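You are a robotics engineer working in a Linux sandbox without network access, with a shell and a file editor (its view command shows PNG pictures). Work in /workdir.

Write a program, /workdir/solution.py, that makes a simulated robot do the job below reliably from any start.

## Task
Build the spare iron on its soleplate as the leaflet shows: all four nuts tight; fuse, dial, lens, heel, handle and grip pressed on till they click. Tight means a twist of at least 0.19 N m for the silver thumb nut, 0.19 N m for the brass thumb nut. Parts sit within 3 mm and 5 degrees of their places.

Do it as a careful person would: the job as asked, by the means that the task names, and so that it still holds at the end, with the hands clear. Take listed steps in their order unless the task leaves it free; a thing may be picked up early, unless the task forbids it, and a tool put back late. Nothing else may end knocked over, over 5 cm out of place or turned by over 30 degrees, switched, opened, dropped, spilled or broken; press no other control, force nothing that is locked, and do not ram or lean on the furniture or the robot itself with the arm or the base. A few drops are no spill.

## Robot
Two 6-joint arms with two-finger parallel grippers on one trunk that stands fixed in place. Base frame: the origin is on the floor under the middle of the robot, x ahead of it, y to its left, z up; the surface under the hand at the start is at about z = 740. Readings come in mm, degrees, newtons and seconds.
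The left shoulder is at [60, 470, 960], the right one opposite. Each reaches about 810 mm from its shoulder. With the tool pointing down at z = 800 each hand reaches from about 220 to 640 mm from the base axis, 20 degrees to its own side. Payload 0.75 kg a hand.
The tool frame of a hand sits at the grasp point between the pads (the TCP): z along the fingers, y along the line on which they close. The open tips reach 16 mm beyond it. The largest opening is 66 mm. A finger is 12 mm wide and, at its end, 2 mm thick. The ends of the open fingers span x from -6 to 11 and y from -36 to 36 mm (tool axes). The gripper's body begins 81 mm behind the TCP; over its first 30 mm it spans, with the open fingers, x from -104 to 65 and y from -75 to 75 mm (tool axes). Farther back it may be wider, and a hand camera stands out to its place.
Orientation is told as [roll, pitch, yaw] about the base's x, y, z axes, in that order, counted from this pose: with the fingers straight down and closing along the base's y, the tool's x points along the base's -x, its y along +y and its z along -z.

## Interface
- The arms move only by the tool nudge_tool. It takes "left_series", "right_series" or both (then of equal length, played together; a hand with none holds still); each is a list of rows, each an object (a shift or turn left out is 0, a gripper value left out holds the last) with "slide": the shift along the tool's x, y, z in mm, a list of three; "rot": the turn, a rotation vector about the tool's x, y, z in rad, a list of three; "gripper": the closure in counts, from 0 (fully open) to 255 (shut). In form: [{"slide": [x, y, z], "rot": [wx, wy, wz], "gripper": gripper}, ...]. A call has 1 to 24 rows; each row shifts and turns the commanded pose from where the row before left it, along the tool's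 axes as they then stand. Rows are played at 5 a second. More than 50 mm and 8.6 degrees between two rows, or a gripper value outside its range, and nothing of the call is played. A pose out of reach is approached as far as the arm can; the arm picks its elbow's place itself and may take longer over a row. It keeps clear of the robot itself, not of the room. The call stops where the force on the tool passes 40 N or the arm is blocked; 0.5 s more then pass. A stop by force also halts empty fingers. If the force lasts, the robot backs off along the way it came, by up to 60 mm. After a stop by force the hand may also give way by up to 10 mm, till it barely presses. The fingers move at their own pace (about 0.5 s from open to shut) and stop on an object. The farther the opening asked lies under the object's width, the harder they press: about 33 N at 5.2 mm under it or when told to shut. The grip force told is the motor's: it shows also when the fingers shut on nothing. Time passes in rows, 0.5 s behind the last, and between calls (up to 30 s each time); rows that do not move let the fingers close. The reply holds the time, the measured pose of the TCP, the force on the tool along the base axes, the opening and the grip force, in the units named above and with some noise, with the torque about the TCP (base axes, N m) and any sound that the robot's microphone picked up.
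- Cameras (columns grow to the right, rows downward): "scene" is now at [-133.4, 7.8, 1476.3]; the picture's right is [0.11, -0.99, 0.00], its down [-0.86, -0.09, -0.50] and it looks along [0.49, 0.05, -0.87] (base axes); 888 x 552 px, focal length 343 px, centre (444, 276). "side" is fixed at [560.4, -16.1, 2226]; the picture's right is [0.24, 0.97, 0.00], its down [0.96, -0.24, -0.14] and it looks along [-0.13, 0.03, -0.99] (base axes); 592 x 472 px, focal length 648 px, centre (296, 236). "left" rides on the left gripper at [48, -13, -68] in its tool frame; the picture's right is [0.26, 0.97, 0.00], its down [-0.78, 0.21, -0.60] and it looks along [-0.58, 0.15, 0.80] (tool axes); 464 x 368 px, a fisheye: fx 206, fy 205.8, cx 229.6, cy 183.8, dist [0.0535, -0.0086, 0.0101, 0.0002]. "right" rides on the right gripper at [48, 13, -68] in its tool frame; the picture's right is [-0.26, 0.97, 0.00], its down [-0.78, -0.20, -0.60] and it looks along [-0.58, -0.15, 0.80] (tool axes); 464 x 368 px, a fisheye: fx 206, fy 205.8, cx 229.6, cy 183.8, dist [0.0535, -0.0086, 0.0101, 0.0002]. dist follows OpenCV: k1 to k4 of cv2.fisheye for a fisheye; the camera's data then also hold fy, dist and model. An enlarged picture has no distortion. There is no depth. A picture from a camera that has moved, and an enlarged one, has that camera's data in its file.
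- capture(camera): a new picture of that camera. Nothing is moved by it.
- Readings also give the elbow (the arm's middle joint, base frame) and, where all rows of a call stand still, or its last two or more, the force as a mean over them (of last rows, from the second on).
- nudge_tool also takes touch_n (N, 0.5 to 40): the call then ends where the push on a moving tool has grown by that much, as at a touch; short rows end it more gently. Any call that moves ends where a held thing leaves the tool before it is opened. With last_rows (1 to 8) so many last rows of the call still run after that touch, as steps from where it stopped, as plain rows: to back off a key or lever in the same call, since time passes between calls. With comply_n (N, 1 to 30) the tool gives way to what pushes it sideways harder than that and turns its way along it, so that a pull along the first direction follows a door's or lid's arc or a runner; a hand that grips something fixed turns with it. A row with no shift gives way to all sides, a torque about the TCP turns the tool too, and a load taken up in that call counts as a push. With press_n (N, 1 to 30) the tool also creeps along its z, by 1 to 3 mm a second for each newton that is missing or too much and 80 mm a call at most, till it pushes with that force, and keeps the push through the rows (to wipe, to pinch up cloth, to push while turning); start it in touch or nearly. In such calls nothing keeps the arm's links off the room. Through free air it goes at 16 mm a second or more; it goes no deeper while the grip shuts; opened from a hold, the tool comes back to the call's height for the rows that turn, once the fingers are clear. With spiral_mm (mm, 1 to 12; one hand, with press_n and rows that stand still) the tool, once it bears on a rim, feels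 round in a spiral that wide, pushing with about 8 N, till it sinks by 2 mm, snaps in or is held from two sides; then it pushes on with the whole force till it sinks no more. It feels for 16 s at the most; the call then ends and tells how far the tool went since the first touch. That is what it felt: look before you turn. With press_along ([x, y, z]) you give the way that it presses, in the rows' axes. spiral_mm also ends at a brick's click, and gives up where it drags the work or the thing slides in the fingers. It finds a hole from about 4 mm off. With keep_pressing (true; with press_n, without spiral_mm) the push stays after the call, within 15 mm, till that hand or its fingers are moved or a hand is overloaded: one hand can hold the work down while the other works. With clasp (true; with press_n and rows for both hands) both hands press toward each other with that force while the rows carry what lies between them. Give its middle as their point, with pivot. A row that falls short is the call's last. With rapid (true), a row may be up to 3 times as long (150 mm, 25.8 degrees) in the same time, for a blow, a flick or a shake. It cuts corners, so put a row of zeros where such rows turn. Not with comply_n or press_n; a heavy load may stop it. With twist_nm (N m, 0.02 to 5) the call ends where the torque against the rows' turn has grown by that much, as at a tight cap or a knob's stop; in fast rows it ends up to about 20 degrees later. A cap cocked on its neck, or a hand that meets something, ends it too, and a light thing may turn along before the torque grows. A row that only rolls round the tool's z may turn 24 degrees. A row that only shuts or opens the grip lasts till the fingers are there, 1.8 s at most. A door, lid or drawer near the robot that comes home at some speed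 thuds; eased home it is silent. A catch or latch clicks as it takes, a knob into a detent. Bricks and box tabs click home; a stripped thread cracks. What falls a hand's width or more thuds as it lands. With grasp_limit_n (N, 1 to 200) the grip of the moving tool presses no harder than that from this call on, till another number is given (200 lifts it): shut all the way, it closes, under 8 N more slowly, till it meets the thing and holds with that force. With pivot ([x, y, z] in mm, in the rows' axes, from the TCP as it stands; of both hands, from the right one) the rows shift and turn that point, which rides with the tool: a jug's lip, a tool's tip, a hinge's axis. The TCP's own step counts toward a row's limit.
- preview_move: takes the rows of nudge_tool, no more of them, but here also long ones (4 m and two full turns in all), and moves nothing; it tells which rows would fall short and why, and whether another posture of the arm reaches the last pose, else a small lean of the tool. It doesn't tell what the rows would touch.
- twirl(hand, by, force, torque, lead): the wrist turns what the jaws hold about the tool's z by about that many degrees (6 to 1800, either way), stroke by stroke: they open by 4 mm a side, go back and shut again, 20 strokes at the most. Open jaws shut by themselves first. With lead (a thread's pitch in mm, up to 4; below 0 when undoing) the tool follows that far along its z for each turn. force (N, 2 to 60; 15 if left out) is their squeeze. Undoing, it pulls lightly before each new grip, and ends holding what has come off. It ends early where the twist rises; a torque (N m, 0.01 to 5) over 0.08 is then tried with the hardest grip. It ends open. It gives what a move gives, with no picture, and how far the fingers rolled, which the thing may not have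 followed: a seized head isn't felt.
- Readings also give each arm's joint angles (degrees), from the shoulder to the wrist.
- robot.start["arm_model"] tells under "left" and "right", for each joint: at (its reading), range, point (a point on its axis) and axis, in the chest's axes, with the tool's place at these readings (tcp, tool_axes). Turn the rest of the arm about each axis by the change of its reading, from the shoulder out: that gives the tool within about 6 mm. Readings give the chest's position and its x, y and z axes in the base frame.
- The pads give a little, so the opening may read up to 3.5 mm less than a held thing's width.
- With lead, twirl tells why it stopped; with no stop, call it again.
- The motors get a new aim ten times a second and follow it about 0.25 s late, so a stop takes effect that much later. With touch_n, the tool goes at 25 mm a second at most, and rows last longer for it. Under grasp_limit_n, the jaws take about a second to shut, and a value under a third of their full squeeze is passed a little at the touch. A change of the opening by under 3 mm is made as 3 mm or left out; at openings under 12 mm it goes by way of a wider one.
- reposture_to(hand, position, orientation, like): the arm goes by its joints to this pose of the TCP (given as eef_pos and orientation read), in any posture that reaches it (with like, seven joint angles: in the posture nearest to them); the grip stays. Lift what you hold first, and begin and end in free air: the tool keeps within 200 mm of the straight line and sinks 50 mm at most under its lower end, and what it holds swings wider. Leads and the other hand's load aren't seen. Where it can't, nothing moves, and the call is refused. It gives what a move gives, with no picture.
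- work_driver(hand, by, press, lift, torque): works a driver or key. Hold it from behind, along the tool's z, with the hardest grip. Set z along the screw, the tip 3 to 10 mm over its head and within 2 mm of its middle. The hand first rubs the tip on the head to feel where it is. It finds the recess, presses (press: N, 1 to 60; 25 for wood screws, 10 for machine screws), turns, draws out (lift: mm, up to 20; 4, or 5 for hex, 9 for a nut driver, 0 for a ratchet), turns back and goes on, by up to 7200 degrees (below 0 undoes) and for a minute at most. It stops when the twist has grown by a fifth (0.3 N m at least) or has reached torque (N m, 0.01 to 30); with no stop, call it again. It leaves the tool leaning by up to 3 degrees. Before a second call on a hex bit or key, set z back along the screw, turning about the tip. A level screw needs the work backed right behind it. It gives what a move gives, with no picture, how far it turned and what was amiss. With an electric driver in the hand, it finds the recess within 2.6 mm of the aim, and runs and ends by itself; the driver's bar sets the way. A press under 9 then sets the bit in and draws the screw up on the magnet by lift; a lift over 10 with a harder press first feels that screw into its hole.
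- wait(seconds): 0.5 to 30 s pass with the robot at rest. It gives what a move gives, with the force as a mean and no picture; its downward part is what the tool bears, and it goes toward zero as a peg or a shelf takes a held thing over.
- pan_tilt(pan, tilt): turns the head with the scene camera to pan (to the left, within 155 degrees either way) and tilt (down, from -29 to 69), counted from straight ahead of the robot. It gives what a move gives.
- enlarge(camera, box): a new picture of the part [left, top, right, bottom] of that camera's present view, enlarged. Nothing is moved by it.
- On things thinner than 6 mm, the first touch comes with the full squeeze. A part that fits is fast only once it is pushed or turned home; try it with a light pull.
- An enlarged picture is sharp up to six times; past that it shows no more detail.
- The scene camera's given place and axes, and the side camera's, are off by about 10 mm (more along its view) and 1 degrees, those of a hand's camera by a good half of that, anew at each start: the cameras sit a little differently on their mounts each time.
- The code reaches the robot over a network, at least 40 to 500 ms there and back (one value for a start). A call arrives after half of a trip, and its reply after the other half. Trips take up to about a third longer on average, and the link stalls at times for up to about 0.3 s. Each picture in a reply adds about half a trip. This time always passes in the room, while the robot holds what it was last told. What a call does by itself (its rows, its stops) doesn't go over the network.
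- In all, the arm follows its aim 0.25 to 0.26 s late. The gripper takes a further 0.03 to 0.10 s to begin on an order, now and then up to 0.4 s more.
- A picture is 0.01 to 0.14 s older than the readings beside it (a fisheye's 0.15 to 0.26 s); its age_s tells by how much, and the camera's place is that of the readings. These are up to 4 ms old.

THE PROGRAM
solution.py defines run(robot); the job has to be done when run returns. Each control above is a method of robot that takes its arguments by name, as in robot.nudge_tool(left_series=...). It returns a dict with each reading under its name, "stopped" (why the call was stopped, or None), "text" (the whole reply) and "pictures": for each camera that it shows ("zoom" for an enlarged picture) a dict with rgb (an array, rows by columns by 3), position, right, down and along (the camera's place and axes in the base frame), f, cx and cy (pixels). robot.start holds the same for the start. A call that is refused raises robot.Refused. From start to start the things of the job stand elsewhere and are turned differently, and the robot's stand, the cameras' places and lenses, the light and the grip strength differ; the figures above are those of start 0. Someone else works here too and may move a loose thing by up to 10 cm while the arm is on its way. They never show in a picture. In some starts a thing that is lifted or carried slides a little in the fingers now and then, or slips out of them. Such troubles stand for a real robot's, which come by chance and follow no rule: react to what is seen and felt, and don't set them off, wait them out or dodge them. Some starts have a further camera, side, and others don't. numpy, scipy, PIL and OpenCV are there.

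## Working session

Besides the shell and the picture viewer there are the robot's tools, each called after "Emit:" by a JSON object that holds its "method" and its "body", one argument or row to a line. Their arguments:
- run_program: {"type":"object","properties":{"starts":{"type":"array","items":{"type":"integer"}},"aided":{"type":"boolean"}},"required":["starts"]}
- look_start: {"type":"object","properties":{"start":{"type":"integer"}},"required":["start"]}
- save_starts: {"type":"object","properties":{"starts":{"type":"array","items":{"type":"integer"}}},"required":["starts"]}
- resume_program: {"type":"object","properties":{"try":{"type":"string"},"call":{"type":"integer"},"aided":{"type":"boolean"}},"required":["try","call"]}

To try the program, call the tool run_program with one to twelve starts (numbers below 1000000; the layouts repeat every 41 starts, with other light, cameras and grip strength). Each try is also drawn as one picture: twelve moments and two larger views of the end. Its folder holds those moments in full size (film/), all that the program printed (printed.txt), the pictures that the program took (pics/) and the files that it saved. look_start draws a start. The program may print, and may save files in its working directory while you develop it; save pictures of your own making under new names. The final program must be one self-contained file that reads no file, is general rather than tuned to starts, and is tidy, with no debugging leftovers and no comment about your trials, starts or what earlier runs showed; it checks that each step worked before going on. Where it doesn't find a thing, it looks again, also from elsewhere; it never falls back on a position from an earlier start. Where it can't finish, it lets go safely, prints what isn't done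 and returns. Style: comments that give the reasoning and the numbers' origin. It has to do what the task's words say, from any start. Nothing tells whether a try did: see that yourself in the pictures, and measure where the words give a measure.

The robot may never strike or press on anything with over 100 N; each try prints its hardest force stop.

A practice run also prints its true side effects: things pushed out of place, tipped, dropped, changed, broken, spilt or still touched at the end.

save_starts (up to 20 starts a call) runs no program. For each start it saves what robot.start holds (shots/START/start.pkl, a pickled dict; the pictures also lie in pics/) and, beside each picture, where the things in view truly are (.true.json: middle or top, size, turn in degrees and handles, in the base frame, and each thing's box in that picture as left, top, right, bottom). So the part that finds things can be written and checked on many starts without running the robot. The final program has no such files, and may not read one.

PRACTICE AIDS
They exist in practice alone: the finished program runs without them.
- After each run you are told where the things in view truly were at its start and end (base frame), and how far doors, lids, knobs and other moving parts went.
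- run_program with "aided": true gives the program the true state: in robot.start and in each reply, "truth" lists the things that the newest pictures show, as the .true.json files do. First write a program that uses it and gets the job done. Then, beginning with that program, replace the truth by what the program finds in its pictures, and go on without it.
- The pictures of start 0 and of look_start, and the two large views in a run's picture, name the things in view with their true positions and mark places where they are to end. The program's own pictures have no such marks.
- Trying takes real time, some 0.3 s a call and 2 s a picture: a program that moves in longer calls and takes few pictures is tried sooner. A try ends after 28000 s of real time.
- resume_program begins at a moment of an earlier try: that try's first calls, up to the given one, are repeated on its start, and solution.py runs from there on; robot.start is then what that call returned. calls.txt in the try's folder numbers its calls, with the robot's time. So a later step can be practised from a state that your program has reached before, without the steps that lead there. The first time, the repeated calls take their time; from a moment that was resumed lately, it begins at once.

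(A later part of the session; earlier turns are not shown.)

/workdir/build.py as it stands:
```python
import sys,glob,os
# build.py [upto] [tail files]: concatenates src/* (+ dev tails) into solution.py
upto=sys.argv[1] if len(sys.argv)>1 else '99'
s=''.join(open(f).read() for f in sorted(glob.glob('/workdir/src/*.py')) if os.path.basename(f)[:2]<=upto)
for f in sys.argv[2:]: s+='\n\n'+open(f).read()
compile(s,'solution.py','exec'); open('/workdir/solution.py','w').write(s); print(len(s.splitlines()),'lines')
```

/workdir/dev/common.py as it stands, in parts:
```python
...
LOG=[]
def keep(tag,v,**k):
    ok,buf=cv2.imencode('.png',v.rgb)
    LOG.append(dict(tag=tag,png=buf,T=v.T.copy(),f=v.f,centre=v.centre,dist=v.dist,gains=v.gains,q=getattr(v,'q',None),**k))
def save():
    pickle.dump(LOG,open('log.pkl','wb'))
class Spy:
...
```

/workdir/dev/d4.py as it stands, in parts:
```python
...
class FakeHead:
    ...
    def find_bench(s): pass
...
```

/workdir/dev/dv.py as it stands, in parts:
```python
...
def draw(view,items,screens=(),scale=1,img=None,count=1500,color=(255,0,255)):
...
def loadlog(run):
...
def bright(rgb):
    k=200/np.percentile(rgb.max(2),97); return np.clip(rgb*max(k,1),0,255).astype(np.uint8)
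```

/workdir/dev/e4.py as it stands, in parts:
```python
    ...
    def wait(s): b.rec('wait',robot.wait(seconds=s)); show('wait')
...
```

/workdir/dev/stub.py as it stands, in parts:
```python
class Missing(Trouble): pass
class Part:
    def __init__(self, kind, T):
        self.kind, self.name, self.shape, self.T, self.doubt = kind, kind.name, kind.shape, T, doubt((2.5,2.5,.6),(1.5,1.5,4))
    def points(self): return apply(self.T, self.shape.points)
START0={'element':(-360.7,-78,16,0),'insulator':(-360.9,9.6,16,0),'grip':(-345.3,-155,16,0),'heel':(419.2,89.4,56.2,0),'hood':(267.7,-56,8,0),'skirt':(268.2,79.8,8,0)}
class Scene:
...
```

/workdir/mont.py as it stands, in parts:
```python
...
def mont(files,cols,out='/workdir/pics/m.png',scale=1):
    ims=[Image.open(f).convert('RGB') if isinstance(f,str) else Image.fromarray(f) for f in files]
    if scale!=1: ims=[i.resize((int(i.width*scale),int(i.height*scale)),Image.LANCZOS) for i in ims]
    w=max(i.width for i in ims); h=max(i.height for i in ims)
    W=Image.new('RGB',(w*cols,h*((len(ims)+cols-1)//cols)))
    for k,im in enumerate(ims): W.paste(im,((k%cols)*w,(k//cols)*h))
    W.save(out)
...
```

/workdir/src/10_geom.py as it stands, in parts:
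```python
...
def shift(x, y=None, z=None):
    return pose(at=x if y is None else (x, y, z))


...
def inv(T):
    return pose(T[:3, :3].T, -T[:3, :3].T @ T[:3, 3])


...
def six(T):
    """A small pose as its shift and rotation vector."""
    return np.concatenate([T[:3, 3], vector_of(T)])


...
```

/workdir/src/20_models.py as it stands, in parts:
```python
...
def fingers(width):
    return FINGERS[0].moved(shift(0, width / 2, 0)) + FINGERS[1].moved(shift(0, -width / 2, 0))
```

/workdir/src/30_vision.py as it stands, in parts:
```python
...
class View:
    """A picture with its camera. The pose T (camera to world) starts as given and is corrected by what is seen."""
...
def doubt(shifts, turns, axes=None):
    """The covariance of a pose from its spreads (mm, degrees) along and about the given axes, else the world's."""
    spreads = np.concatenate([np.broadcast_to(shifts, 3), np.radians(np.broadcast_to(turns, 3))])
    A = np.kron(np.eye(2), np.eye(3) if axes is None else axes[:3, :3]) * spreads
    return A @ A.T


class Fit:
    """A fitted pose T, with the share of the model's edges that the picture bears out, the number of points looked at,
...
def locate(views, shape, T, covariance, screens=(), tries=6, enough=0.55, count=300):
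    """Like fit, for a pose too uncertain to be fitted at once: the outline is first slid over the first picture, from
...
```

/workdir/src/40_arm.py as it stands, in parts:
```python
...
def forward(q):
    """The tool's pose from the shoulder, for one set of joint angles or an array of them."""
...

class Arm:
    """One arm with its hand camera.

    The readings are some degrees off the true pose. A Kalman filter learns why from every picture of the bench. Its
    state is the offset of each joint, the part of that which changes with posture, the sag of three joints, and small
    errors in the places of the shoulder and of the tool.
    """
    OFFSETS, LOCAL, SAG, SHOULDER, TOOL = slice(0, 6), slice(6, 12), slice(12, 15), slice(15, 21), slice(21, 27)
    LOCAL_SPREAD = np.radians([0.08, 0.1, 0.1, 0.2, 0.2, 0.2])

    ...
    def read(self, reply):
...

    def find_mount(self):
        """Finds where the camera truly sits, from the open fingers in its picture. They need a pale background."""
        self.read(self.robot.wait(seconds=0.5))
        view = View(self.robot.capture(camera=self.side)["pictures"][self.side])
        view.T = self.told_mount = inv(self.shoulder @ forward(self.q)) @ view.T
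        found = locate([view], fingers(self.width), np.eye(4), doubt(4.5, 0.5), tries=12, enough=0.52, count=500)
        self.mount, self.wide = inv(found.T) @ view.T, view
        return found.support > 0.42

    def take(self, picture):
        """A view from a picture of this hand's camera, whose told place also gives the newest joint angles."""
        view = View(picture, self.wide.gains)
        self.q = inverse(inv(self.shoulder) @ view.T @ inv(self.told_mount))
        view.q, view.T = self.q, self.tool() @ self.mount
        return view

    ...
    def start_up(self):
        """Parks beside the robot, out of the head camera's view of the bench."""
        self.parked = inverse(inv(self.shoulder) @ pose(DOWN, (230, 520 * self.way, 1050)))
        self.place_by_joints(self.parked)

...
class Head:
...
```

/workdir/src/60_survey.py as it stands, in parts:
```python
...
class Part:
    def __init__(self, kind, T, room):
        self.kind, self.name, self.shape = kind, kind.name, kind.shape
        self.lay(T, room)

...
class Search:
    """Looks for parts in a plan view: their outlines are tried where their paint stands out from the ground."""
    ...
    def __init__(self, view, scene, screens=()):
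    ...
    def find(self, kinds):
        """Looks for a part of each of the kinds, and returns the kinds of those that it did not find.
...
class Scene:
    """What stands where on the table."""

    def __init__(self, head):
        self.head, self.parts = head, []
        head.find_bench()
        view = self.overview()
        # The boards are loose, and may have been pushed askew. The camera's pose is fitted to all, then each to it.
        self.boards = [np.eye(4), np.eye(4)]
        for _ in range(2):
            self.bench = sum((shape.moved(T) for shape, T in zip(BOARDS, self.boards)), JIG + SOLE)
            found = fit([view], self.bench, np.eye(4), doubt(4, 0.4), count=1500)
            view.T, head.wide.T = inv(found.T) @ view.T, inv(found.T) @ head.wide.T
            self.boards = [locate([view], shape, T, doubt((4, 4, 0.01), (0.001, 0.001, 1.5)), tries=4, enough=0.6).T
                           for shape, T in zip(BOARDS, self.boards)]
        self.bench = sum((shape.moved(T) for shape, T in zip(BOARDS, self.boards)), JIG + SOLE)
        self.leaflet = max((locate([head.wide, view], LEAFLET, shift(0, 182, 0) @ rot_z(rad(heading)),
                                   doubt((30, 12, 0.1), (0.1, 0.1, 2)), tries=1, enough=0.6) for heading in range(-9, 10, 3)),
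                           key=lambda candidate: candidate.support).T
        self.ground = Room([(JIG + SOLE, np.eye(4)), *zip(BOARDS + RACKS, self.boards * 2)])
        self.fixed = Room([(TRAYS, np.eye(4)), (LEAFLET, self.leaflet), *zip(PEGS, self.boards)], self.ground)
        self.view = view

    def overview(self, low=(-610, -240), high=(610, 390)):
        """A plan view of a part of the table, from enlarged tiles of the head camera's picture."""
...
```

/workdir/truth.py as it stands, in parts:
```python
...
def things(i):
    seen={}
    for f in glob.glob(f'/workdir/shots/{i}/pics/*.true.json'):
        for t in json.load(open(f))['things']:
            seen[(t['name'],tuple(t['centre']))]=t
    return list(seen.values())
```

View /workdir/pics/sv_0.png

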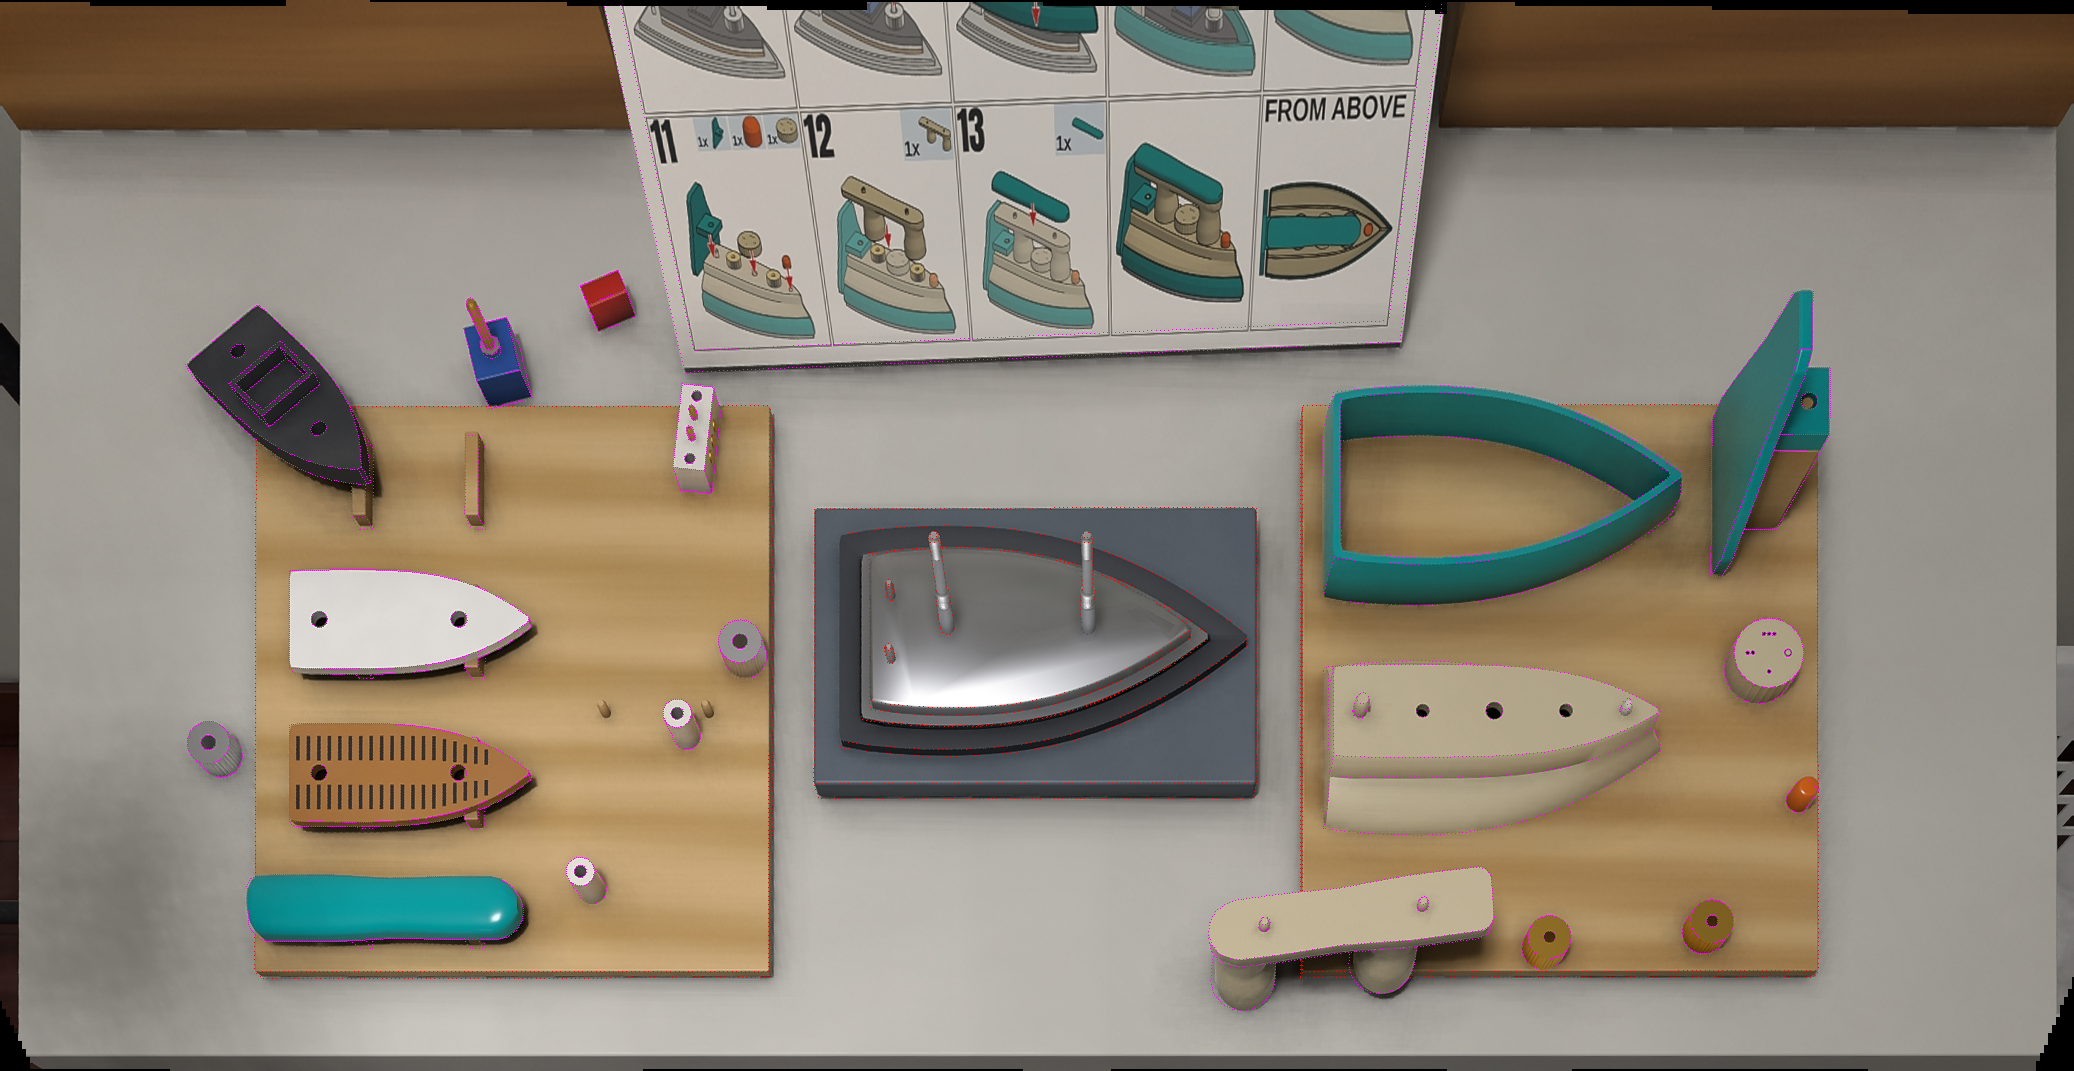

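```bash
cd /workdir && cat dev/c5.py dev/fits.py dev/sp.py mont.py truth.py; cat runs/017_start0/notes.txt | head -60; tail -30 runs/018_start0/notes.txt; ls runs/018_start0; python3 -c "
from truth import things
for t in things(0): print(t)"
```

```text
from dv import *
exec(open('stub.py').read())
class R: start=pickle.load(open('/workdir/shots/0/start.pkl','rb'))
class H:
    def find_bench(s): pass
sc=Scene(H()); arms=[Arm(R,s) for s in('left','right')]
for a in arms: a.base=inv(J0)
steps=leaflet()
for st in steps:
    part=[p for p in sc.parts if p.name==st.name and not any(s.part is p for s in steps)][0]
    t=time.time(); r=plan(part.kind,part.T,st.home,arms,sc.room(part),st.entry+12,0 if st.finish=='click' else 4)
    print(st.name,'%.2fs'%(time.time()-t),r and ('%.1f'%r.cost,r.arm,part.kind.grasps.index(r.grasp),'lean %.0f'%np.degrees(np.arccos(-r.grasp.T[2,2])),None if r.target is None else r.target[:3,3]))
    st.part=part; part.T=st.home
import sys; sys.path.insert(0,'/workdir')
from mont import mont
import numpy as np, cv2, os
from PIL import Image
# fits.py out run n n n ... (run may change: token containing 'start')
out=sys.argv[1]; ims=[]; size=int(os.environ.get('SZ',464))
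for a in sys.argv[2:]:
    if 'start' in a: run=a; continue
    f='/workdir/runs/%s/'%run+('fits/%03d.jpg'%int(a) if a.isdigit() else a)
    im=Image.open(f).convert('RGB'); im=im.resize((int(im.width*size/im.height),size)); ims.append(np.array(im))
mont(ims,int(os.environ.get('COLS',4)),'/workdir/pics/%s.png'%out)
import sys,re
run,a,b=sys.argv[1],int(sys.argv[2]),int(sys.argv[3]); side=sys.argv[4] if len(sys.argv)>4 else 'left'; other='right' if side=='left' else 'left'
on=False
for l in open('/workdir/runs/%s/spy.txt'%run):
    if l[0]=='#': n=int(l[1:].split()[0]); on=a<=n<=b; l=l.strip()[:60]; 
    if on and l[0]=='#': print(l,end=' ' if not('capture' in l or 'enlarge' in l) else '\n')
    elif on: print(' '.join(x.replace(side+'_','').replace('finger_force','ff') for x in l.strip().split(' | ') if not x.startswith(other) and 'allow a turn' not in x and 'joint angles' not in x))
import sys
from PIL import Image
def mont(files,cols,out='/workdir/pics/m.png',scale=1):
    ims=[Image.open(f).convert('RGB') if isinstance(f,str) else Image.fromarray(f) for f in files]
    if scale!=1: ims=[i.resize((int(i.width*scale),int(i.height*scale)),Image.LANCZOS) for i in ims]
    w=max(i.width for i in ims); h=max(i.height for i in ims)
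    W=Image.new('RGB',(w*cols,h*((len(ims)+cols-1)//cols)))
    for k,im in enumerate(ims): W.paste(im,((k%cols)*w,(k//cols)*h))
    W.save(out)
if __name__=='__main__':
    mont(sys.argv[4:],int(sys.argv[1]),'/workdir/pics/'+sys.argv[3],float(sys.argv[2]))
import json,glob,collections
import numpy as np
def things(i):
    seen={}
    for f in glob.glob(f'/workdir/shots/{i}/pics/*.true.json'):
        for t in json.load(open(f))['things']:
            seen[(t['name'],tuple(t['centre']))]=t
    return list(seen.values())
#178 t211 l route silver nut 0.1 0 10 None
#182 t215 l examine silver nut [15] sup 0.64 n404 step [ 0.2  0.3 -0.7] [0.5 0.5 0. ]
#187 t220 l grasp silver nut 0.5 [0.  0.1 0.5]
#188 t221 l width silver nut 23.8 24.7
#190 t222 l hold silver nut [16] sup 0.61 n294 step [-0.6  0.3  0.1] [-0.7 -0.3  0.2]
#194 t225 l hold silver nut [17] sup 0.56 n437 step [-0.1  0.  -0.6] [ 0.3  0.8 -0.1]
#194 t225 l guide silver nut [18] sup 0.82 n314 step [ 0.1  0.1 -0. ] [-0.   0.  -0.1]
#200 t231 l entry silver nut 38.1 42.4 [-1.  -0.5 38.1]
#208 t237 l seat silver nut 6.2 0.0 [1.  1.1 6.2]
#208 t237 l CKPT nut on 
#208 t237 l arc silver nut 12 19 48.0 10.5
#209 t240 l turned silver nut [-49.2   0.3  47.3] [ 27.9 -26.1   7. ] -0.2 22.2
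#213 t241 l examine silver nut [19] sup 0.56 n446 step [1.  0.6 1.2] [-0.1  1.  -0.1]
#213 t241 l nut z silver nut [-49.1   0.6  49.2]
#215 t246 l arc silver nut 19 19 49.2 10.5
#216 t250 l turned silver nut [-49.7  -0.8  48.7] [ 24.9 -28.1   9. ] -2.2 22.2
#220 t252 l examine silver nut [20] sup 0.58 n462 step [ 0.8  0.5 -0.3] [-0.1  0.6  0.2]
#220 t252 l nut z silver nut [-49.2   0.5  48.9]
#222 t256 l arc silver nut 19 19 48.9 10.5
#223 t260 l turned silver nut [-49.3  -0.3  49.3] [ 13.9 -24.   11. ] -5.8 22.2
#227 t262 l examine silver nut [21] sup 0.58 n456 step [ 0.6  0.4 -0.4] [-0.1  0.3  0. ]
#227 t262 l nut z silver nut [-49.4   0.3  48.5]
#233 t270 l arc silver nut 19 19 48.5 10.7
#234 t273 l turned silver nut [-49.3  -0.6  48.6] [  1.9 -20.   10. ] -6.7 22.2
#238 t275 l examine silver nut [22] sup 0.61 n460 step [ 0.7  0.3 -0.3] [-0.1  0.4  0.1]
#238 t275 l nut z silver nut [-49.4   0.3  48.2]
#244 t283 l arc silver nut 19 19 48.2 10.7
#245 t286 l turned silver nut [-50.    0.5  48.1] [ 26.9 -25.1  11. ] -4.3 22.2
#249 t288 l examine silver nut [23] sup 0.60 n455 step [ 0.6  0.4 -0.3] [-0.   0.6  0.1]
#249 t288 l nut z silver nut [-49.4   0.4  47.9]
#255 t296 l CKPT strokes 
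#313 t412 l tight silver nut 12 15.0 stopped in row 8 (left hand): the torque grew by the amount asked; the commanded pose is now the measured one 20 -6.1 23.0 10.5 False
#317 t414 l examine silver nut [32] sup 0.58 n456 step [-0.1 -0.4 -0.1] [-0.   0.1  0.2]
#317 t414 l nut z silver nut [-50.1  -0.4  41.7] 41.8
#319 t422 l tight silver nut 12 20.0 None 90 -5.9 24.2 12.4 False
#323 t426 l examine silver nut [33] sup 0.58 n460 step [ 0.2 -0.2  0.2] [ 0.2 -0.2  0.1]
#323 t426 l nut z silver nut [-49.8  -0.2  42. ] 41.8
#325 t434 l tight silver nut 16 25.0 None 90 -13.9 24.2 17.4 False
#329 t437 l examine silver nut [34] sup 0.59 n461 step [-0.1  0.  -0.4] [0.3 0.1 0.1]
#329 t437 l nut z silver nut [-50.1   0.1  41.4] 41.8
#331 t445 l tight silver nut 16 30.0 None 90 -17.9 22.6 15.5 False
#335 t448 l examine silver nut [35] sup 0.58 n456 step [-0.5 -0.2  0.1] [ 0.1 -0.1  0.3]
#335 t448 l nut z silver nut [-50.5  -0.2  41.9] 41.8
#337 t456 l tight silver nut 22 35.0 None 90 -19.3 22.2 17.5 False
#341 t460 l examine silver nut [36] sup 0.60 n460 step [-0.9 -0.2 -0.3] [-0.2 -0.1  0. ]
#341 t460 l nut z silver nut [-50.9  -0.2  41.5] 41.8
#343 t470 l tight silver nut 22 45.0 None 90 -12.4 8.2 19.2 False
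#347 t473 l examine silver nut [37] sup 0.58 n461 step [-0.  -0.9 -0.2] [ 0. -0.  0.]
#347 t473 l nut z silver nut [-50.   -0.9  41.6] 41.8
#349 t484 l tight silver nut 200 55.0 None 90 -43.9 22.2 32.7 False
#353 t487 l examine silver nut [38] sup 0.63 n366 step [-0.9  0.5 -0.6] [ 0.   0.2 -0. ]
#353 t487 l nut z silver nut [-50.9   0.5  41.2] 41.8
#355 t496 l tight silver nut 200 70.0 stopped in row 24 (left hand): the held thing left the tool; the commanded pose is now the measured one 90 0.3 0.0 23.4 False
#359 t499 l examine silver nut [39] sup 0.61 n458 step [ 0.1 -0.5  0.3] [ 0.2  0.3 -0.1]
#359 t499 l nut z silver nut [-49.9  -0.5  42.1] 41.8
#361 t507 l tight silver nut 200 100 None 90 -41.9 22.2 33.6 False
#365 t510 l examine silver nut [40] sup 0.59 n457 step [-0.5 -0.4  0.2] [ 0.4 -0.5 -0. ]
#365 t510 l nut z silver nut [-50.4  -0.4  42. ] 41.8
#367 t516 l tight silver nut 200 200 None 90 -35.0 22.2 33.3 False
#371 t520 l examine silver nut [41] sup 0.63 n365 step [ 1.   0.5 -0.7] [ 0.1  0.8 -0. ]
#371 t520 l nut z silver nut [-49.1   0.5  41.1] 41.8
calls.txt
ck_293.pkl
film
film.png
fits
notes.txt
pics
printed.txt
solution.py
spy.txt
{'name': 'brown heating element', 'centre': [402.0, 399.0, 758.0], 'size': [137.0, 56.0, 4.0], 'yaw': -90.0, 'tilt': 0, 'foot_top_z': [756.0, 760.0], 'box': [336, 160, 389, 192]}
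{'name': 'white insulating plate', 'centre': [490.0, 399.0, 758.0], 'size': [137.0, 56.0, 4.0], 'yaw': -90.0, 'tilt': 0, 'foot_top_z': [756.0, 760.0], 'box': [327, 196, 354, 224]}
{'name': 'black pressure plate', 'centre': [616.0, 468.0, 758.0], 'size': [137.0, 56.0, 14.0], 'yaw': -137.0, 'tilt': 9, 'foot_top_z': [740.0, 777.0]}
{'name': 'white spacer', 'centre': [342.0, 298.0, 756.0], 'size': [16.0, 16.0, 17.0], 'yaw': -132.0, 'tilt': 0, 'foot_top_z': [748.0, 765.0], 'box': [333, 125, 345, 138]}
{'name': 'white spacer', 'centre': [432.0, 243.0, 756.0], 'size': [16.0, 16.0, 17.0], 'yaw': 146.0, 'tilt': 0, 'foot_top_z': [748.0, 765.0], 'box': [286, 159, 296, 171]}
{'name': 'blue thermostat', 'centre': [650.0, 353.0, 760.0], 'size': [26.0, 32.0, 41.0], 'yaw': 104.0, 'tilt': 0, 'foot_top_z': [740.0, 781.0], 'box': [283, 240, 296, 257]}
{'name': 'white terminal block', 'centre': [598.0, 235.0, 758.0], 'size': [18.0, 48.0, 20.0], 'yaw': -96.0, 'tilt': 0, 'foot_top_z': [748.0, 768.0], 'box': [246, 215, 263, 234]}
{'name': 'teal skirt', 'centre': [560.0, -228.0, 760.0], 'size': [204.0, 106.0, 25.0], 'yaw': -90.0, 'tilt': 0, 'foot_top_z': [748.0, 773.0], 'box': [82, 175, 99, 188]}
{'name': 'cream hood', 'centre': [424.0, -225.0, 767.0], 'size': [196.0, 99.0, 38.0], 'yaw': -90.0, 'tilt': 0, 'foot_top_z': [748.0, 786.0], 'box': [17, 62, 108, 133]}
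{'name': 'silver thumb nut', 'centre': [426.0, 520.0, 745.0], 'size': [25.0, 25.0, 11.0], 'yaw': -102.0, 'tilt': 0, 'foot_top_z': [740.0, 751.0], 'box': [381, 189, 393, 199]}
{'name': 'silver thumb nut', 'centre': [478.0, 209.0, 753.0], 'size': [25.0, 25.0, 11.0], 'yaw': 37.0, 'tilt': 0, 'foot_top_z': [748.0, 759.0], 'box': [259, 172, 272, 185]}
{'name': 'red fuse', 'centre': [687.0, 290.0, 747.0], 'size': [14.0, 24.0, 14.0], 'yaw': 23.0, 'tilt': 0, 'foot_top_z': [740.0, 754.0], 'box': [257, 246, 266, 253]}
{'name': 'brass thumb nut', 'centre': [317.0, -348.0, 753.0], 'size': [25.0, 25.0, 11.0], 'yaw': 31.0, 'tilt': 0, 'foot_top_z': [748.0, 759.0], 'box': [8, 28, 29, 53]}
{'name': 'brass thumb nut', 'centre': [308.0, -255.0, 753.0], 'size': [25.0, 25.0, 11.0], 'yaw': -27.0, 'tilt': 0, 'foot_top_z': [748.0, 759.0], 'box': [39, 28, 53, 47]}
{'name': 'heat dial', 'centre': [470.0, -380.0, 754.0], 'size': [40.0, 40.0, 12.0], 'yaw': -90.0, 'tilt': 0, 'foot_top_z': [748.0, 760.0], 'box': [4, 97, 23, 122]}
{'name': 'orange lamp lens', 'centre': [394.0, -403.0, 754.0], 'size': [14.0, 14.0, 13.0], 'yaw': -134.0, 'tilt': 0, 'foot_top_z': [748.0, 761.0], 'box': [-1, 70, 10, 82]}
```

```bash
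cd /workdir && export OMP_NUM_THREADS=1 OPENBLAS_NUM_THREADS=1 && cat dev/e7.py && cat > dev/f1.py <<'EOF'
exec(open('/workdir/dev/dv.py').read())
L=loadlog('011_start24'); print([(e['tag'],[k for k in e if k not in('png','T','f','centre','dist','gains','q','v','tag')]) for e in L if not e['tag'].startswith('tile')][:14])
EOF
python3 dev/f1.py
```

```text
def run(robot):
    try: test(Spy(robot))
    finally: save()
def test(robot):
    arms=[Arm(robot,s) for s in ('left','right')]
    for a in arms: a.start_up()
    a=arms[START%2]
    def rec(tag,**k): LOG.append(dict(tag=tag,q=a.q.copy(),aim=a.aim.copy(),t=a.reply['clock'],force=a.force.copy(),torque=a.torque.copy(),J=a.reply[a.side+'_joint angles'],**k))
    P,h,lean=(((500,40*a.way,150),-45*a.way,28),((450,330*a.way,150),-20*a.way,0),((560,0,150),-70*a.way,38))[START%3]
    T=pointing(P,rad(h),rad(lean)); q0=a.joints(T)
    sag=np.radians([0,-0.2-0.0025*wrist_radius(q0),-0.35,0,-0.05,0])
    a.play(a.timed([a.q,q0+sag],200)); rec('go')
    for k in range(6):
        a.play([a.aim]); p=robot.capture(camera=a.side)['pictures'][a.side]; rec('zero',cam=View(p).T)
    up=a.joints(shift(0,0,30)@T); lo=a.joints(shift(0,0,-8)@T)
    for k in range(6):
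        a.play([(q0+up)/2+sag,up+sag]); rec('up'); a.play([(q0+up)/2+sag,q0+sag]); rec('down'); a.play([lo+sag]); rec('low')
    a.play([up+sag]); a.play([(q0+up)/2+sag,q0+sag]); base=a.q+sag; a.play([base]); rec('base')
    for j,st in ((0,.06),(4,.1),(3,.08),(2,.15),(1,.3)):
        for k in list(range(1,9))+list(range(7,-9,-1))+list(range(-7,1)):
            a.play([base+np.eye(6)[j]*rad(st)*k]); rec('stair',j=j,k=k)
[('scene', ['base']), ('truth', ['things']), ('mount', ['side', 'mount', 'told']), ('move', ['side', 'goal', 'aim', 'moving', 'n']), ('cal', ['side', 'seen', 'good', 'width', 'moving']), ('move', ['side', 'goal', 'aim', 'moving', 'n']), ('cal', ['side', 'seen', 'good', 'width', 'moving']), ('move', ['side', 'goal', 'aim', 'moving', 'n']), ('cal', ['side', 'seen', 'good', 'width', 'moving']), ('move', ['side', 'goal', 'aim', 'moving', 'n']), ('cal', ['side', 'seen', 'good', 'width', 'moving']), ('move', ['side', 'goal', 'aim', 'moving', 'n']), ('cal', ['side', 'seen', 'good', 'width', 'moving']), ('move', ['side', 'goal', 'aim', 'moving', 'n'])]
```

```bash
cd /workdir && export OMP_NUM_THREADS=1 OPENBLAS_NUM_THREADS=1 && cat > dev/f1.py <<'EOF'
exec(open('/workdir/dev/dv.py').read())
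ims=[]
def mountfit(view):
    shape=fingers(65.9); best=Fit(np.eye(4)); n=0
    for guess in sorted(itertools.product((0,-8,8),repeat=3),key=np.linalg.norm):
        n+=1
        found=locate([view],shape,shift(guess),doubt(4,0.5),tries=1,enough=0.7,count=500)
        best=max(best,found,key=lambda f:f.support)
        if best.support>0.75: break
    return best,n
for s in (0,33,37,9,39,30,7,8,10,11,20,24):
    for e in loadlog('011_start%d'%s):
        if e['tag']!='mount': continue
        v=e['v']; v.T=e['told']; t=time.time()
        f,n=mountfit(v)
        m=inv(f.T)@v.T
        print(s,e['side'],'%.2f n%d %.1fs'%(f.support,n,time.time()-t),six(f.T)[:3].round(1),np.degrees(six(f.T)[3:]).round(1),'old',(m[:3,3]-e['mount'][:3,3]).round(1))
        if s in (20,24,37,9): ims.append(bright(draw(v,[(fingers(65.9),f.T)])))
mont(ims,4,'/workdir/pics/r1.png')
EOF
python3 dev/f1.py
```

```text
0 left 0.50 n27 1.8s [6.3 0.1 4.3] [-0.2 -0.2  0.3] old [-0.1 -0.2  0. ]
0 right 0.54 n27 1.7s [ 2.3  5.5 -0.6] [-0.5 -0.6 -0. ] old [0. 0. 0.]
33 left 0.50 n27 1.9s [-7.   2.  -2.6] [ 0.2 -0.4 -0.2] old [-0.2 -0.  -0.2]
33 right 0.54 n27 1.7s [-8.7  0.6  3.8] [ 0.1 -1.  -0.1] old [-0.   0.1 -0. ]
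37 left 0.48 n27 1.7s [-3.   3.9  7.6] [-0.1 -0.7  0. ] old [ 0.  -0.1  0. ]
37 right 0.55 n27 1.7s [-4.2 -3.2  2.2] [ 0.6 -0.7 -0.4] old [-0.   0.2  0. ]
9 left 0.51 n27 1.7s [-5.8  6.9  0.5] [-0.7 -0.7  0.6] old [-0.1 -0.7 -0.2]
9 right 0.55 n27 1.7s [-0.5  3.3 -2.1] [-0.3 -0.4 -0.2] old [-0.  0. -0.]
39 left 0.52 n27 2.0s [ 1.7 -1.9 -3.9] [ 0.  -0.1  0.2] old [-0.1  0.1  0. ]
39 right 0.52 n27 1.6s [4.5 0.3 3.5] [-0.3 -0.6 -0.1] old [-0.   0.1  0.1]
30 left 0.53 n27 1.7s [-2.6 -9.1 -1.8] [ 0.2 -0.2  0.1] old [ 0.  -0.1  0.1]
30 right 0.54 n27 1.7s [-5.4  0.5  3.7] [ 0.4 -0.6 -0.1] old [-0.  -0.1  0. ]
7 left 0.58 n27 1.7s [ 2.8  0.5 -9.4] [ 0.  -0.5  0.6] old [-0.2 -0.1  1. ]
7 right 0.54 n27 1.7s [ 5.4 -0.7 -8.5] [ 0.3 -0.2 -0.5] old [-0.1 -0.2 -0.1]
8 left 0.49 n27 1.5s [ 0.8 -0.8  5.4] [-0.1 -0.8  0. ] old [-0.1 -0.2  0. ]
8 right 0.54 n27 1.9s [-1.7  4.7  5.6] [ 0.3 -0.5  0.2] old [-0.  -0.1  0. ]
10 left 0.50 n27 1.8s [-0.9 -5.7  0.1] [-0.3 -0.6  0.2] old [-0.1  0.2 -0. ]
10 right 0.55 n27 1.6s [ 0.5 -5.  -4.7] [ 0.1 -0.  -0.8] old [-0.1  0.1  0. ]
11 left 0.53 n27 1.6s [ 3.2  4.2 -1.8] [-0.  -0.4  0.4] old [-0.1 -0.2  0.1]
11 right 0.52 n27 1.7s [ 4.9 -6.   5.6] [ 0.3 -0.4  0.3] old [-0. -0.  0.]
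20 left 0.51 n27 1.7s [-5.5 -2.9 10.6] [-0.  -0.6 -0.2] old [ 0.2  0.3 -1.1]
20 right 0.53 n27 1.6s [-5.6 -0.3  1.1] [ 0.1 -0.6 -0.2] old [-0.   0.4  0.1]
24 left 0.57 n27 1.8s [11.3  0.7 -7.1] [-0.  -0.1  0.5] old [-14.4  -6.4  -0.6]
24 right 0.57 n27 1.8s [ 3.   4.6 -7.7] [ 0.3 -0.3 -0.4] old [ 0.  -0.   0.1]
```

View /workdir/pics/r1.png

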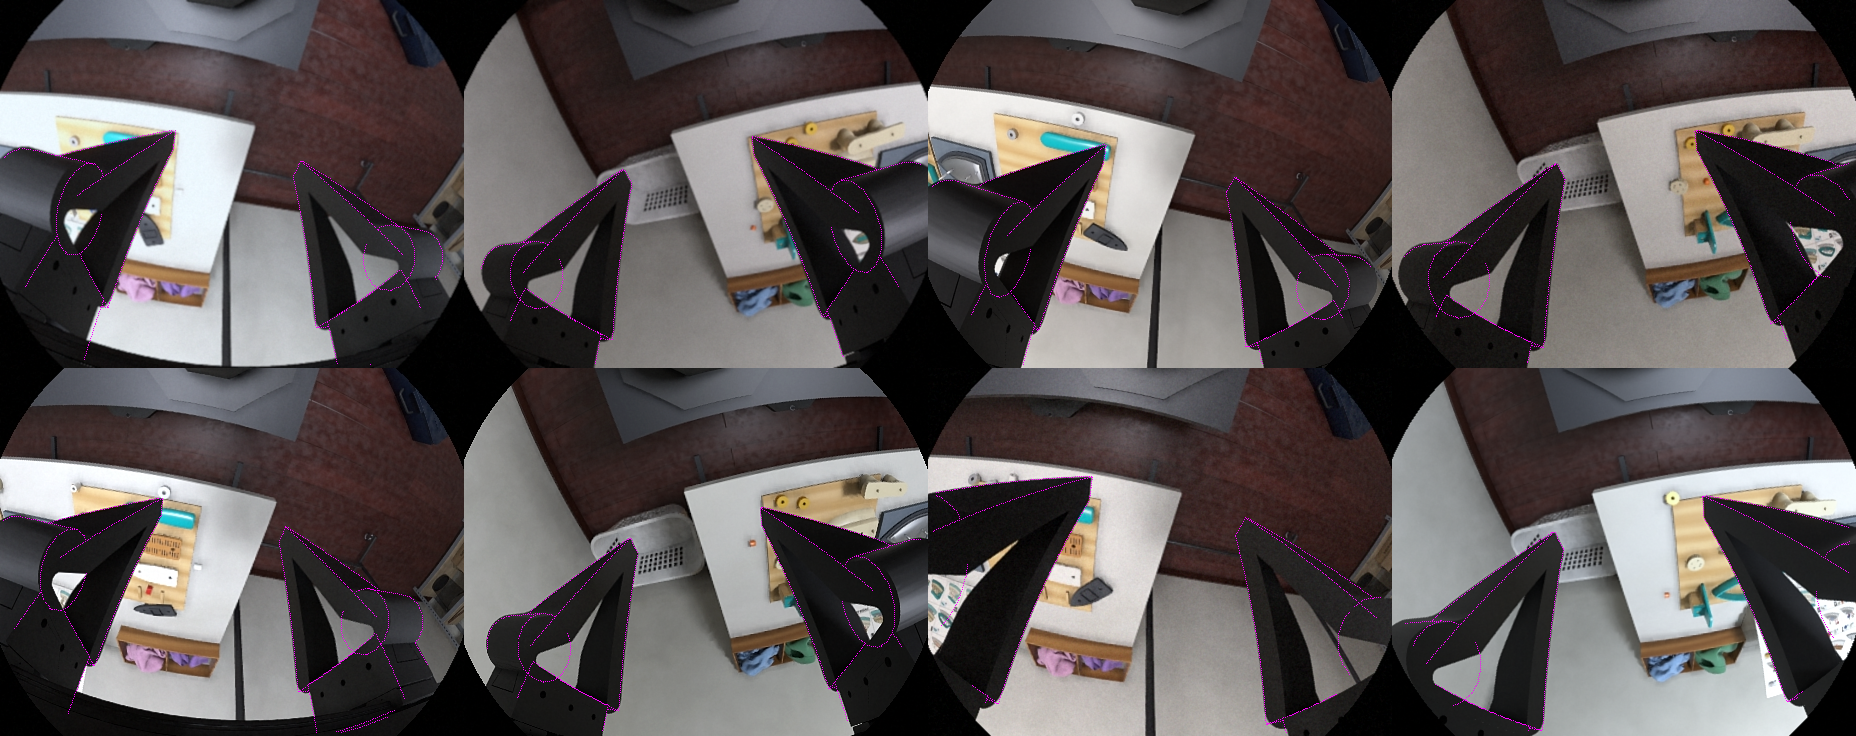

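```bash
cd /workdir && export OMP_NUM_THREADS=1 OPENBLAS_NUM_THREADS=1 && free -m && nproc && /usr/bin/time -v python3 dev/d4.py 11 2>&1 | egrep "start|Maximum res|MISS|Elapsed"; python3 - <<'EOF'
import resource
exec(open('/workdir/dev/dv.py').read())
print('base',resource.getrusage(0).ru_maxrss/1024)
EOF
```

```text
               total        used        free      shared  buff/cache   available
Mem:            3984         331        3544          13         331        3652
Swap:              0           0           0
1
base 86.3046875
```

View /workdir/pics/sv_11.png

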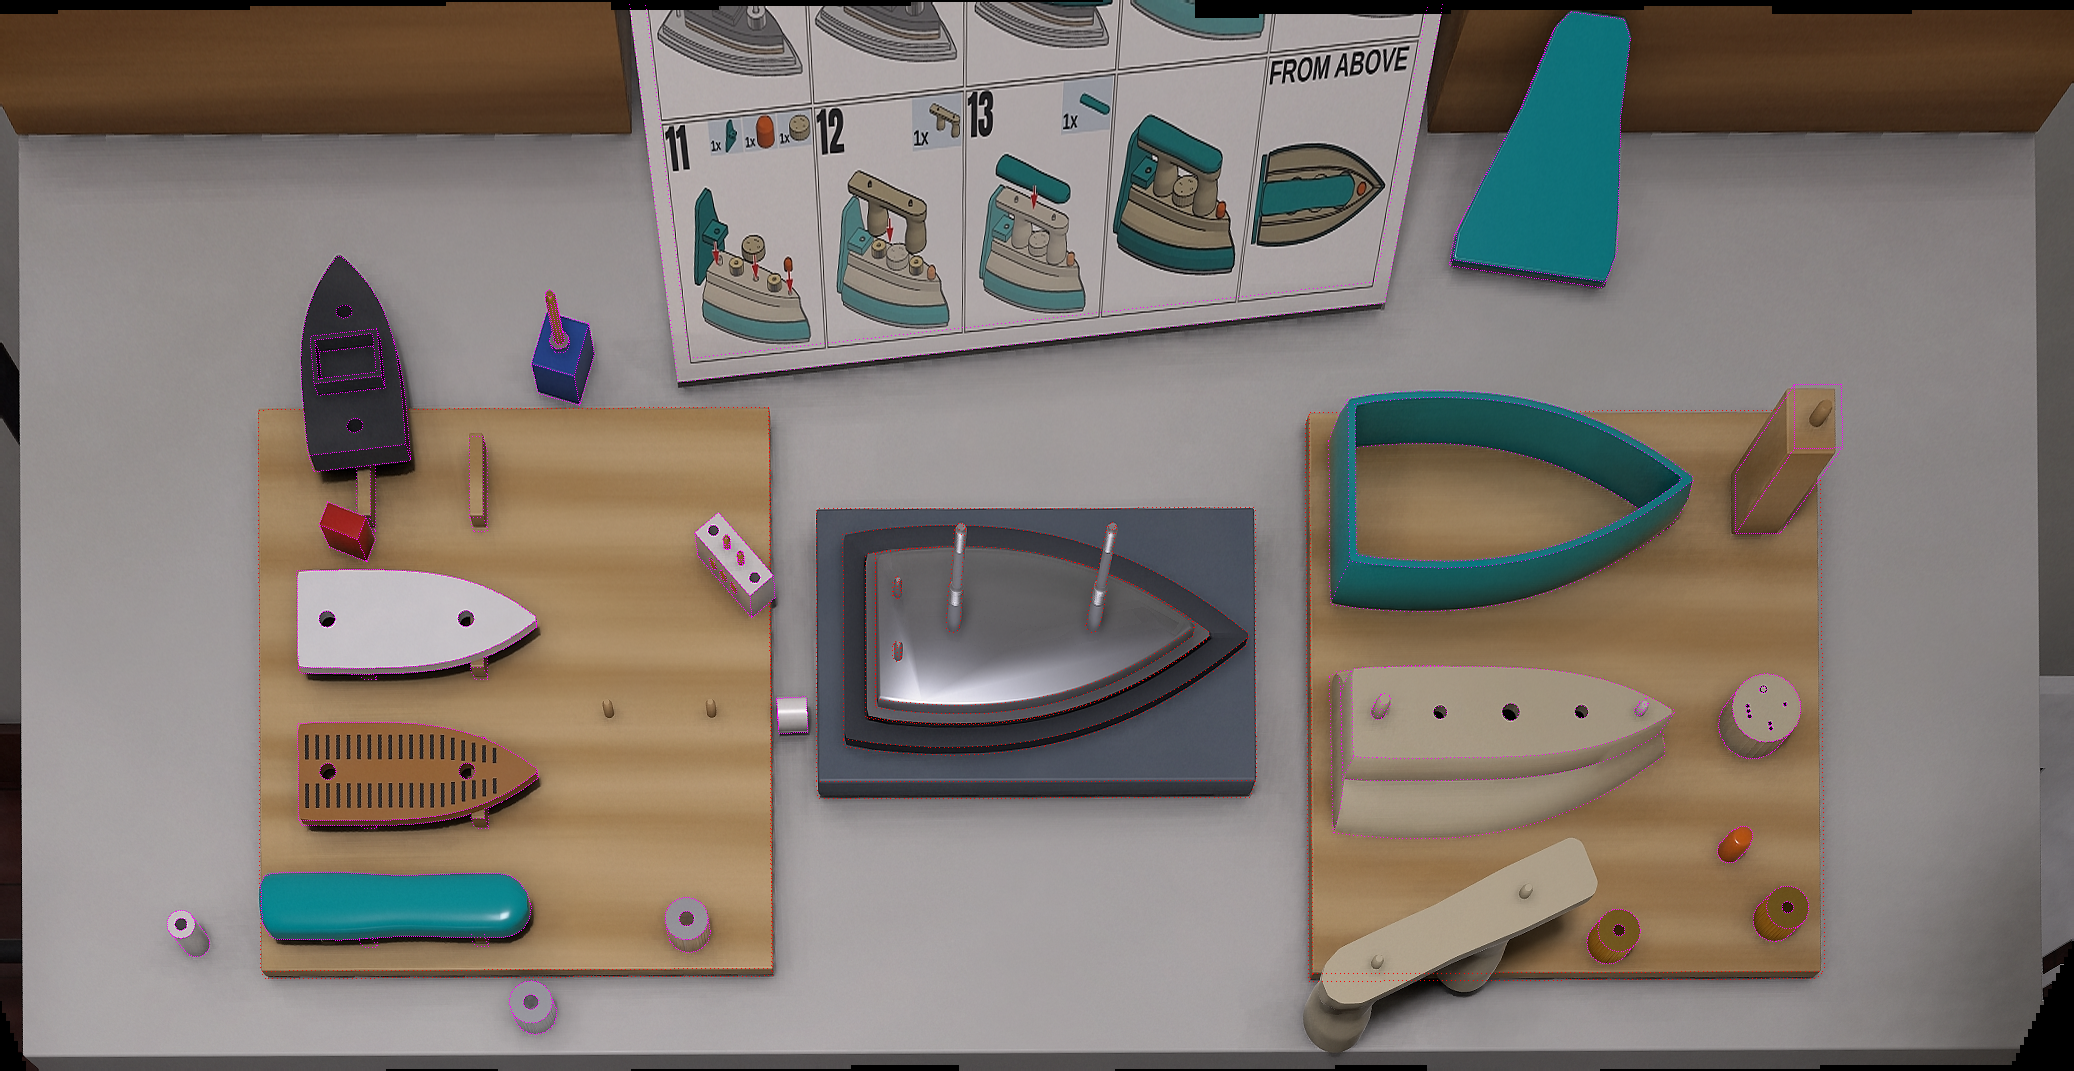

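```bash
cd /workdir && export OMP_NUM_THREADS=1 OPENBLAS_NUM_THREADS=1 && python3 - <<'EOF'
import re
p='src/40_arm.py'; s=open(p).read()
old=s[s.index('    def find_mount(self):'):s.index('    def take(self, picture):')]
new='''    def find_mount(self):
        """Finds where the camera truly sits (up to 14 mm from where it is said to) from the open fingers in its pictures.
        Black fingers need a pale background, so the picture from the start is used too."""
        self.read(self.robot.wait(seconds=0.5))
        views = [View(reply["pictures"][self.side]) for reply in (self.robot.start, self.robot.capture(camera=self.side))]
        self.wide = views[1]
        self.told_mount = views[0].T = views[1].T = inv(self.shoulder @ forward(self.q)) @ self.wide.T
        found = max((locate(views, fingers(self.width), shift(guess), doubt(4, 0.5), tries=1, enough=1, count=500)
                     for guess in itertools.product((-8, 0, 8), repeat=3)), key=lambda candidate: candidate.support)
        self.mount = inv(found.T) @ self.told_mount
        return found.support > 0.4

'''
s=s.replace(old,new)
s=s.replace('''class Arm:
    """One arm with''','''class Missing(Trouble):
    """A part is not where it was thought to be."""


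class Arm:
    """One arm with''')
open(p,'w').write(s)
p='src/60_survey.py'; s=open(p).read()
s=s.replace('''    def __init__(self, head):
        self.head, self.parts = head, []
''','''    def __init__(self, head, kinds):
        self.head, self.parts = head, []
''')
s=s.replace('''        self.view = view

''','''        self.unseen = Search(view, self).find(kinds)

''')
open(p,'w').write(s)
p='dev/d4.py'; s=open(p).read()
print(s[-1500:])
EOF
cat > dev/e13.py <<'EOF'
import resource
ORDER=[('skirt',1),('grip',1),('heel',1),('element',1),('pressure plate',1),('insulator',1),('handle',1),('hood',1),('thermostat',1),('fuse',1),('lens',1),('brass nut',2),('dial',1),('terminal block',1),('silver nut',2),('spacer',2)]
def run(robot):
    robot=Spy(robot)
    try:
        arms=[Arm(robot,s) for s in('left','right')]
        for a in arms: a.start_up()
        class H(Head):
            def enlarge(s,m,w):
                if not LOG: keep('scene',s.wide,base=s.base)
                v=Head.enlarge(s,m,w); keep('tile',v); return v
        time.sleep(0)
        head=H(robot); head.find_bench()
        sc=Scene.__new__(Scene); sc.head=head
        sc.overview()
        LOG.append(dict(tag='truth',things=list(robot.truth.values())))
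        print(len(LOG)-2,'tiles',[(a.find_mount(),(a.mount-a.told_mount)[:3,3].round()) for a in arms],resource.getrusage(0).ru_maxrss//1024)
    finally: save()
EOF
python3 build.py 60 dev/common.py dev/e13.py
```

```text
ef find_bench(s): pass
def offline(run):
    L=loadlog(run); h=FakeHead(L)
    class S(Scene):
        def overview(s,low=(-610,-240),high=(610,390)): return plan_view(h.tiles,low,high)
    return S(h)
ORDER=[('skirt',1),('grip',1),('heel',1),('element',1),('pressure plate',1),('insulator',1),('handle',1),('hood',1),('thermostat',1),('fuse',1),('lens',1),('brass nut',2),('dial',1),('terminal block',1),('silver nut',2),('spacer',2)]
if __name__=='__main__':
  for s in sys.argv[1:]:
    t=time.time(); sc=offline('011_start%s'%s)
    print('start',s,'scene %.1fs'%(time.time()-t),[np.r_[apply(T,b.middle)[:2]-b.middle[:2],np.degrees(vector_of(T)[2])].round(1) for T,b in zip(sc.boards,BOARDS)],sc.leaflet[:2,3].round(),np.degrees(vector_of(sc.leaflet)[2]).round(1))
    t=time.time(); S=Search(sc.view,sc); odd=S.odd.copy(); left=S.find([KINDS[n] for n,c in ORDER for _ in range(c)])
    print('   %.1fs'%(time.time()-t),'MISSING' if left else '',[k.name for k in left],' '.join('%s %.2f'%(p.name[:5],p.found.support) for p in sc.parts))
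    Image.fromarray((odd*255).astype(np.uint8)).save('/workdir/pics/odd_%s.png'%s)
    img=draw(sc.view,[(p.shape,p.T) for p in sc.parts]+[(LEAFLET,sc.leaflet)]+list(zip(RACKS,sc.boards)),count=700); img=draw(sc.view,[(sc.bench,np.eye(4))],sc.screens(),img=img,color=(255,0,0),count=3000)
    Image.fromarray(img).save('/workdir/pics/sv_%s.png'%s)
    pickle.dump(([(p.name,p.T) for p in sc.parts],sc.boards,sc.leaflet),open('/workdir/dev/sv_%s.pkl'%s,'wb'))

1701 lines
```

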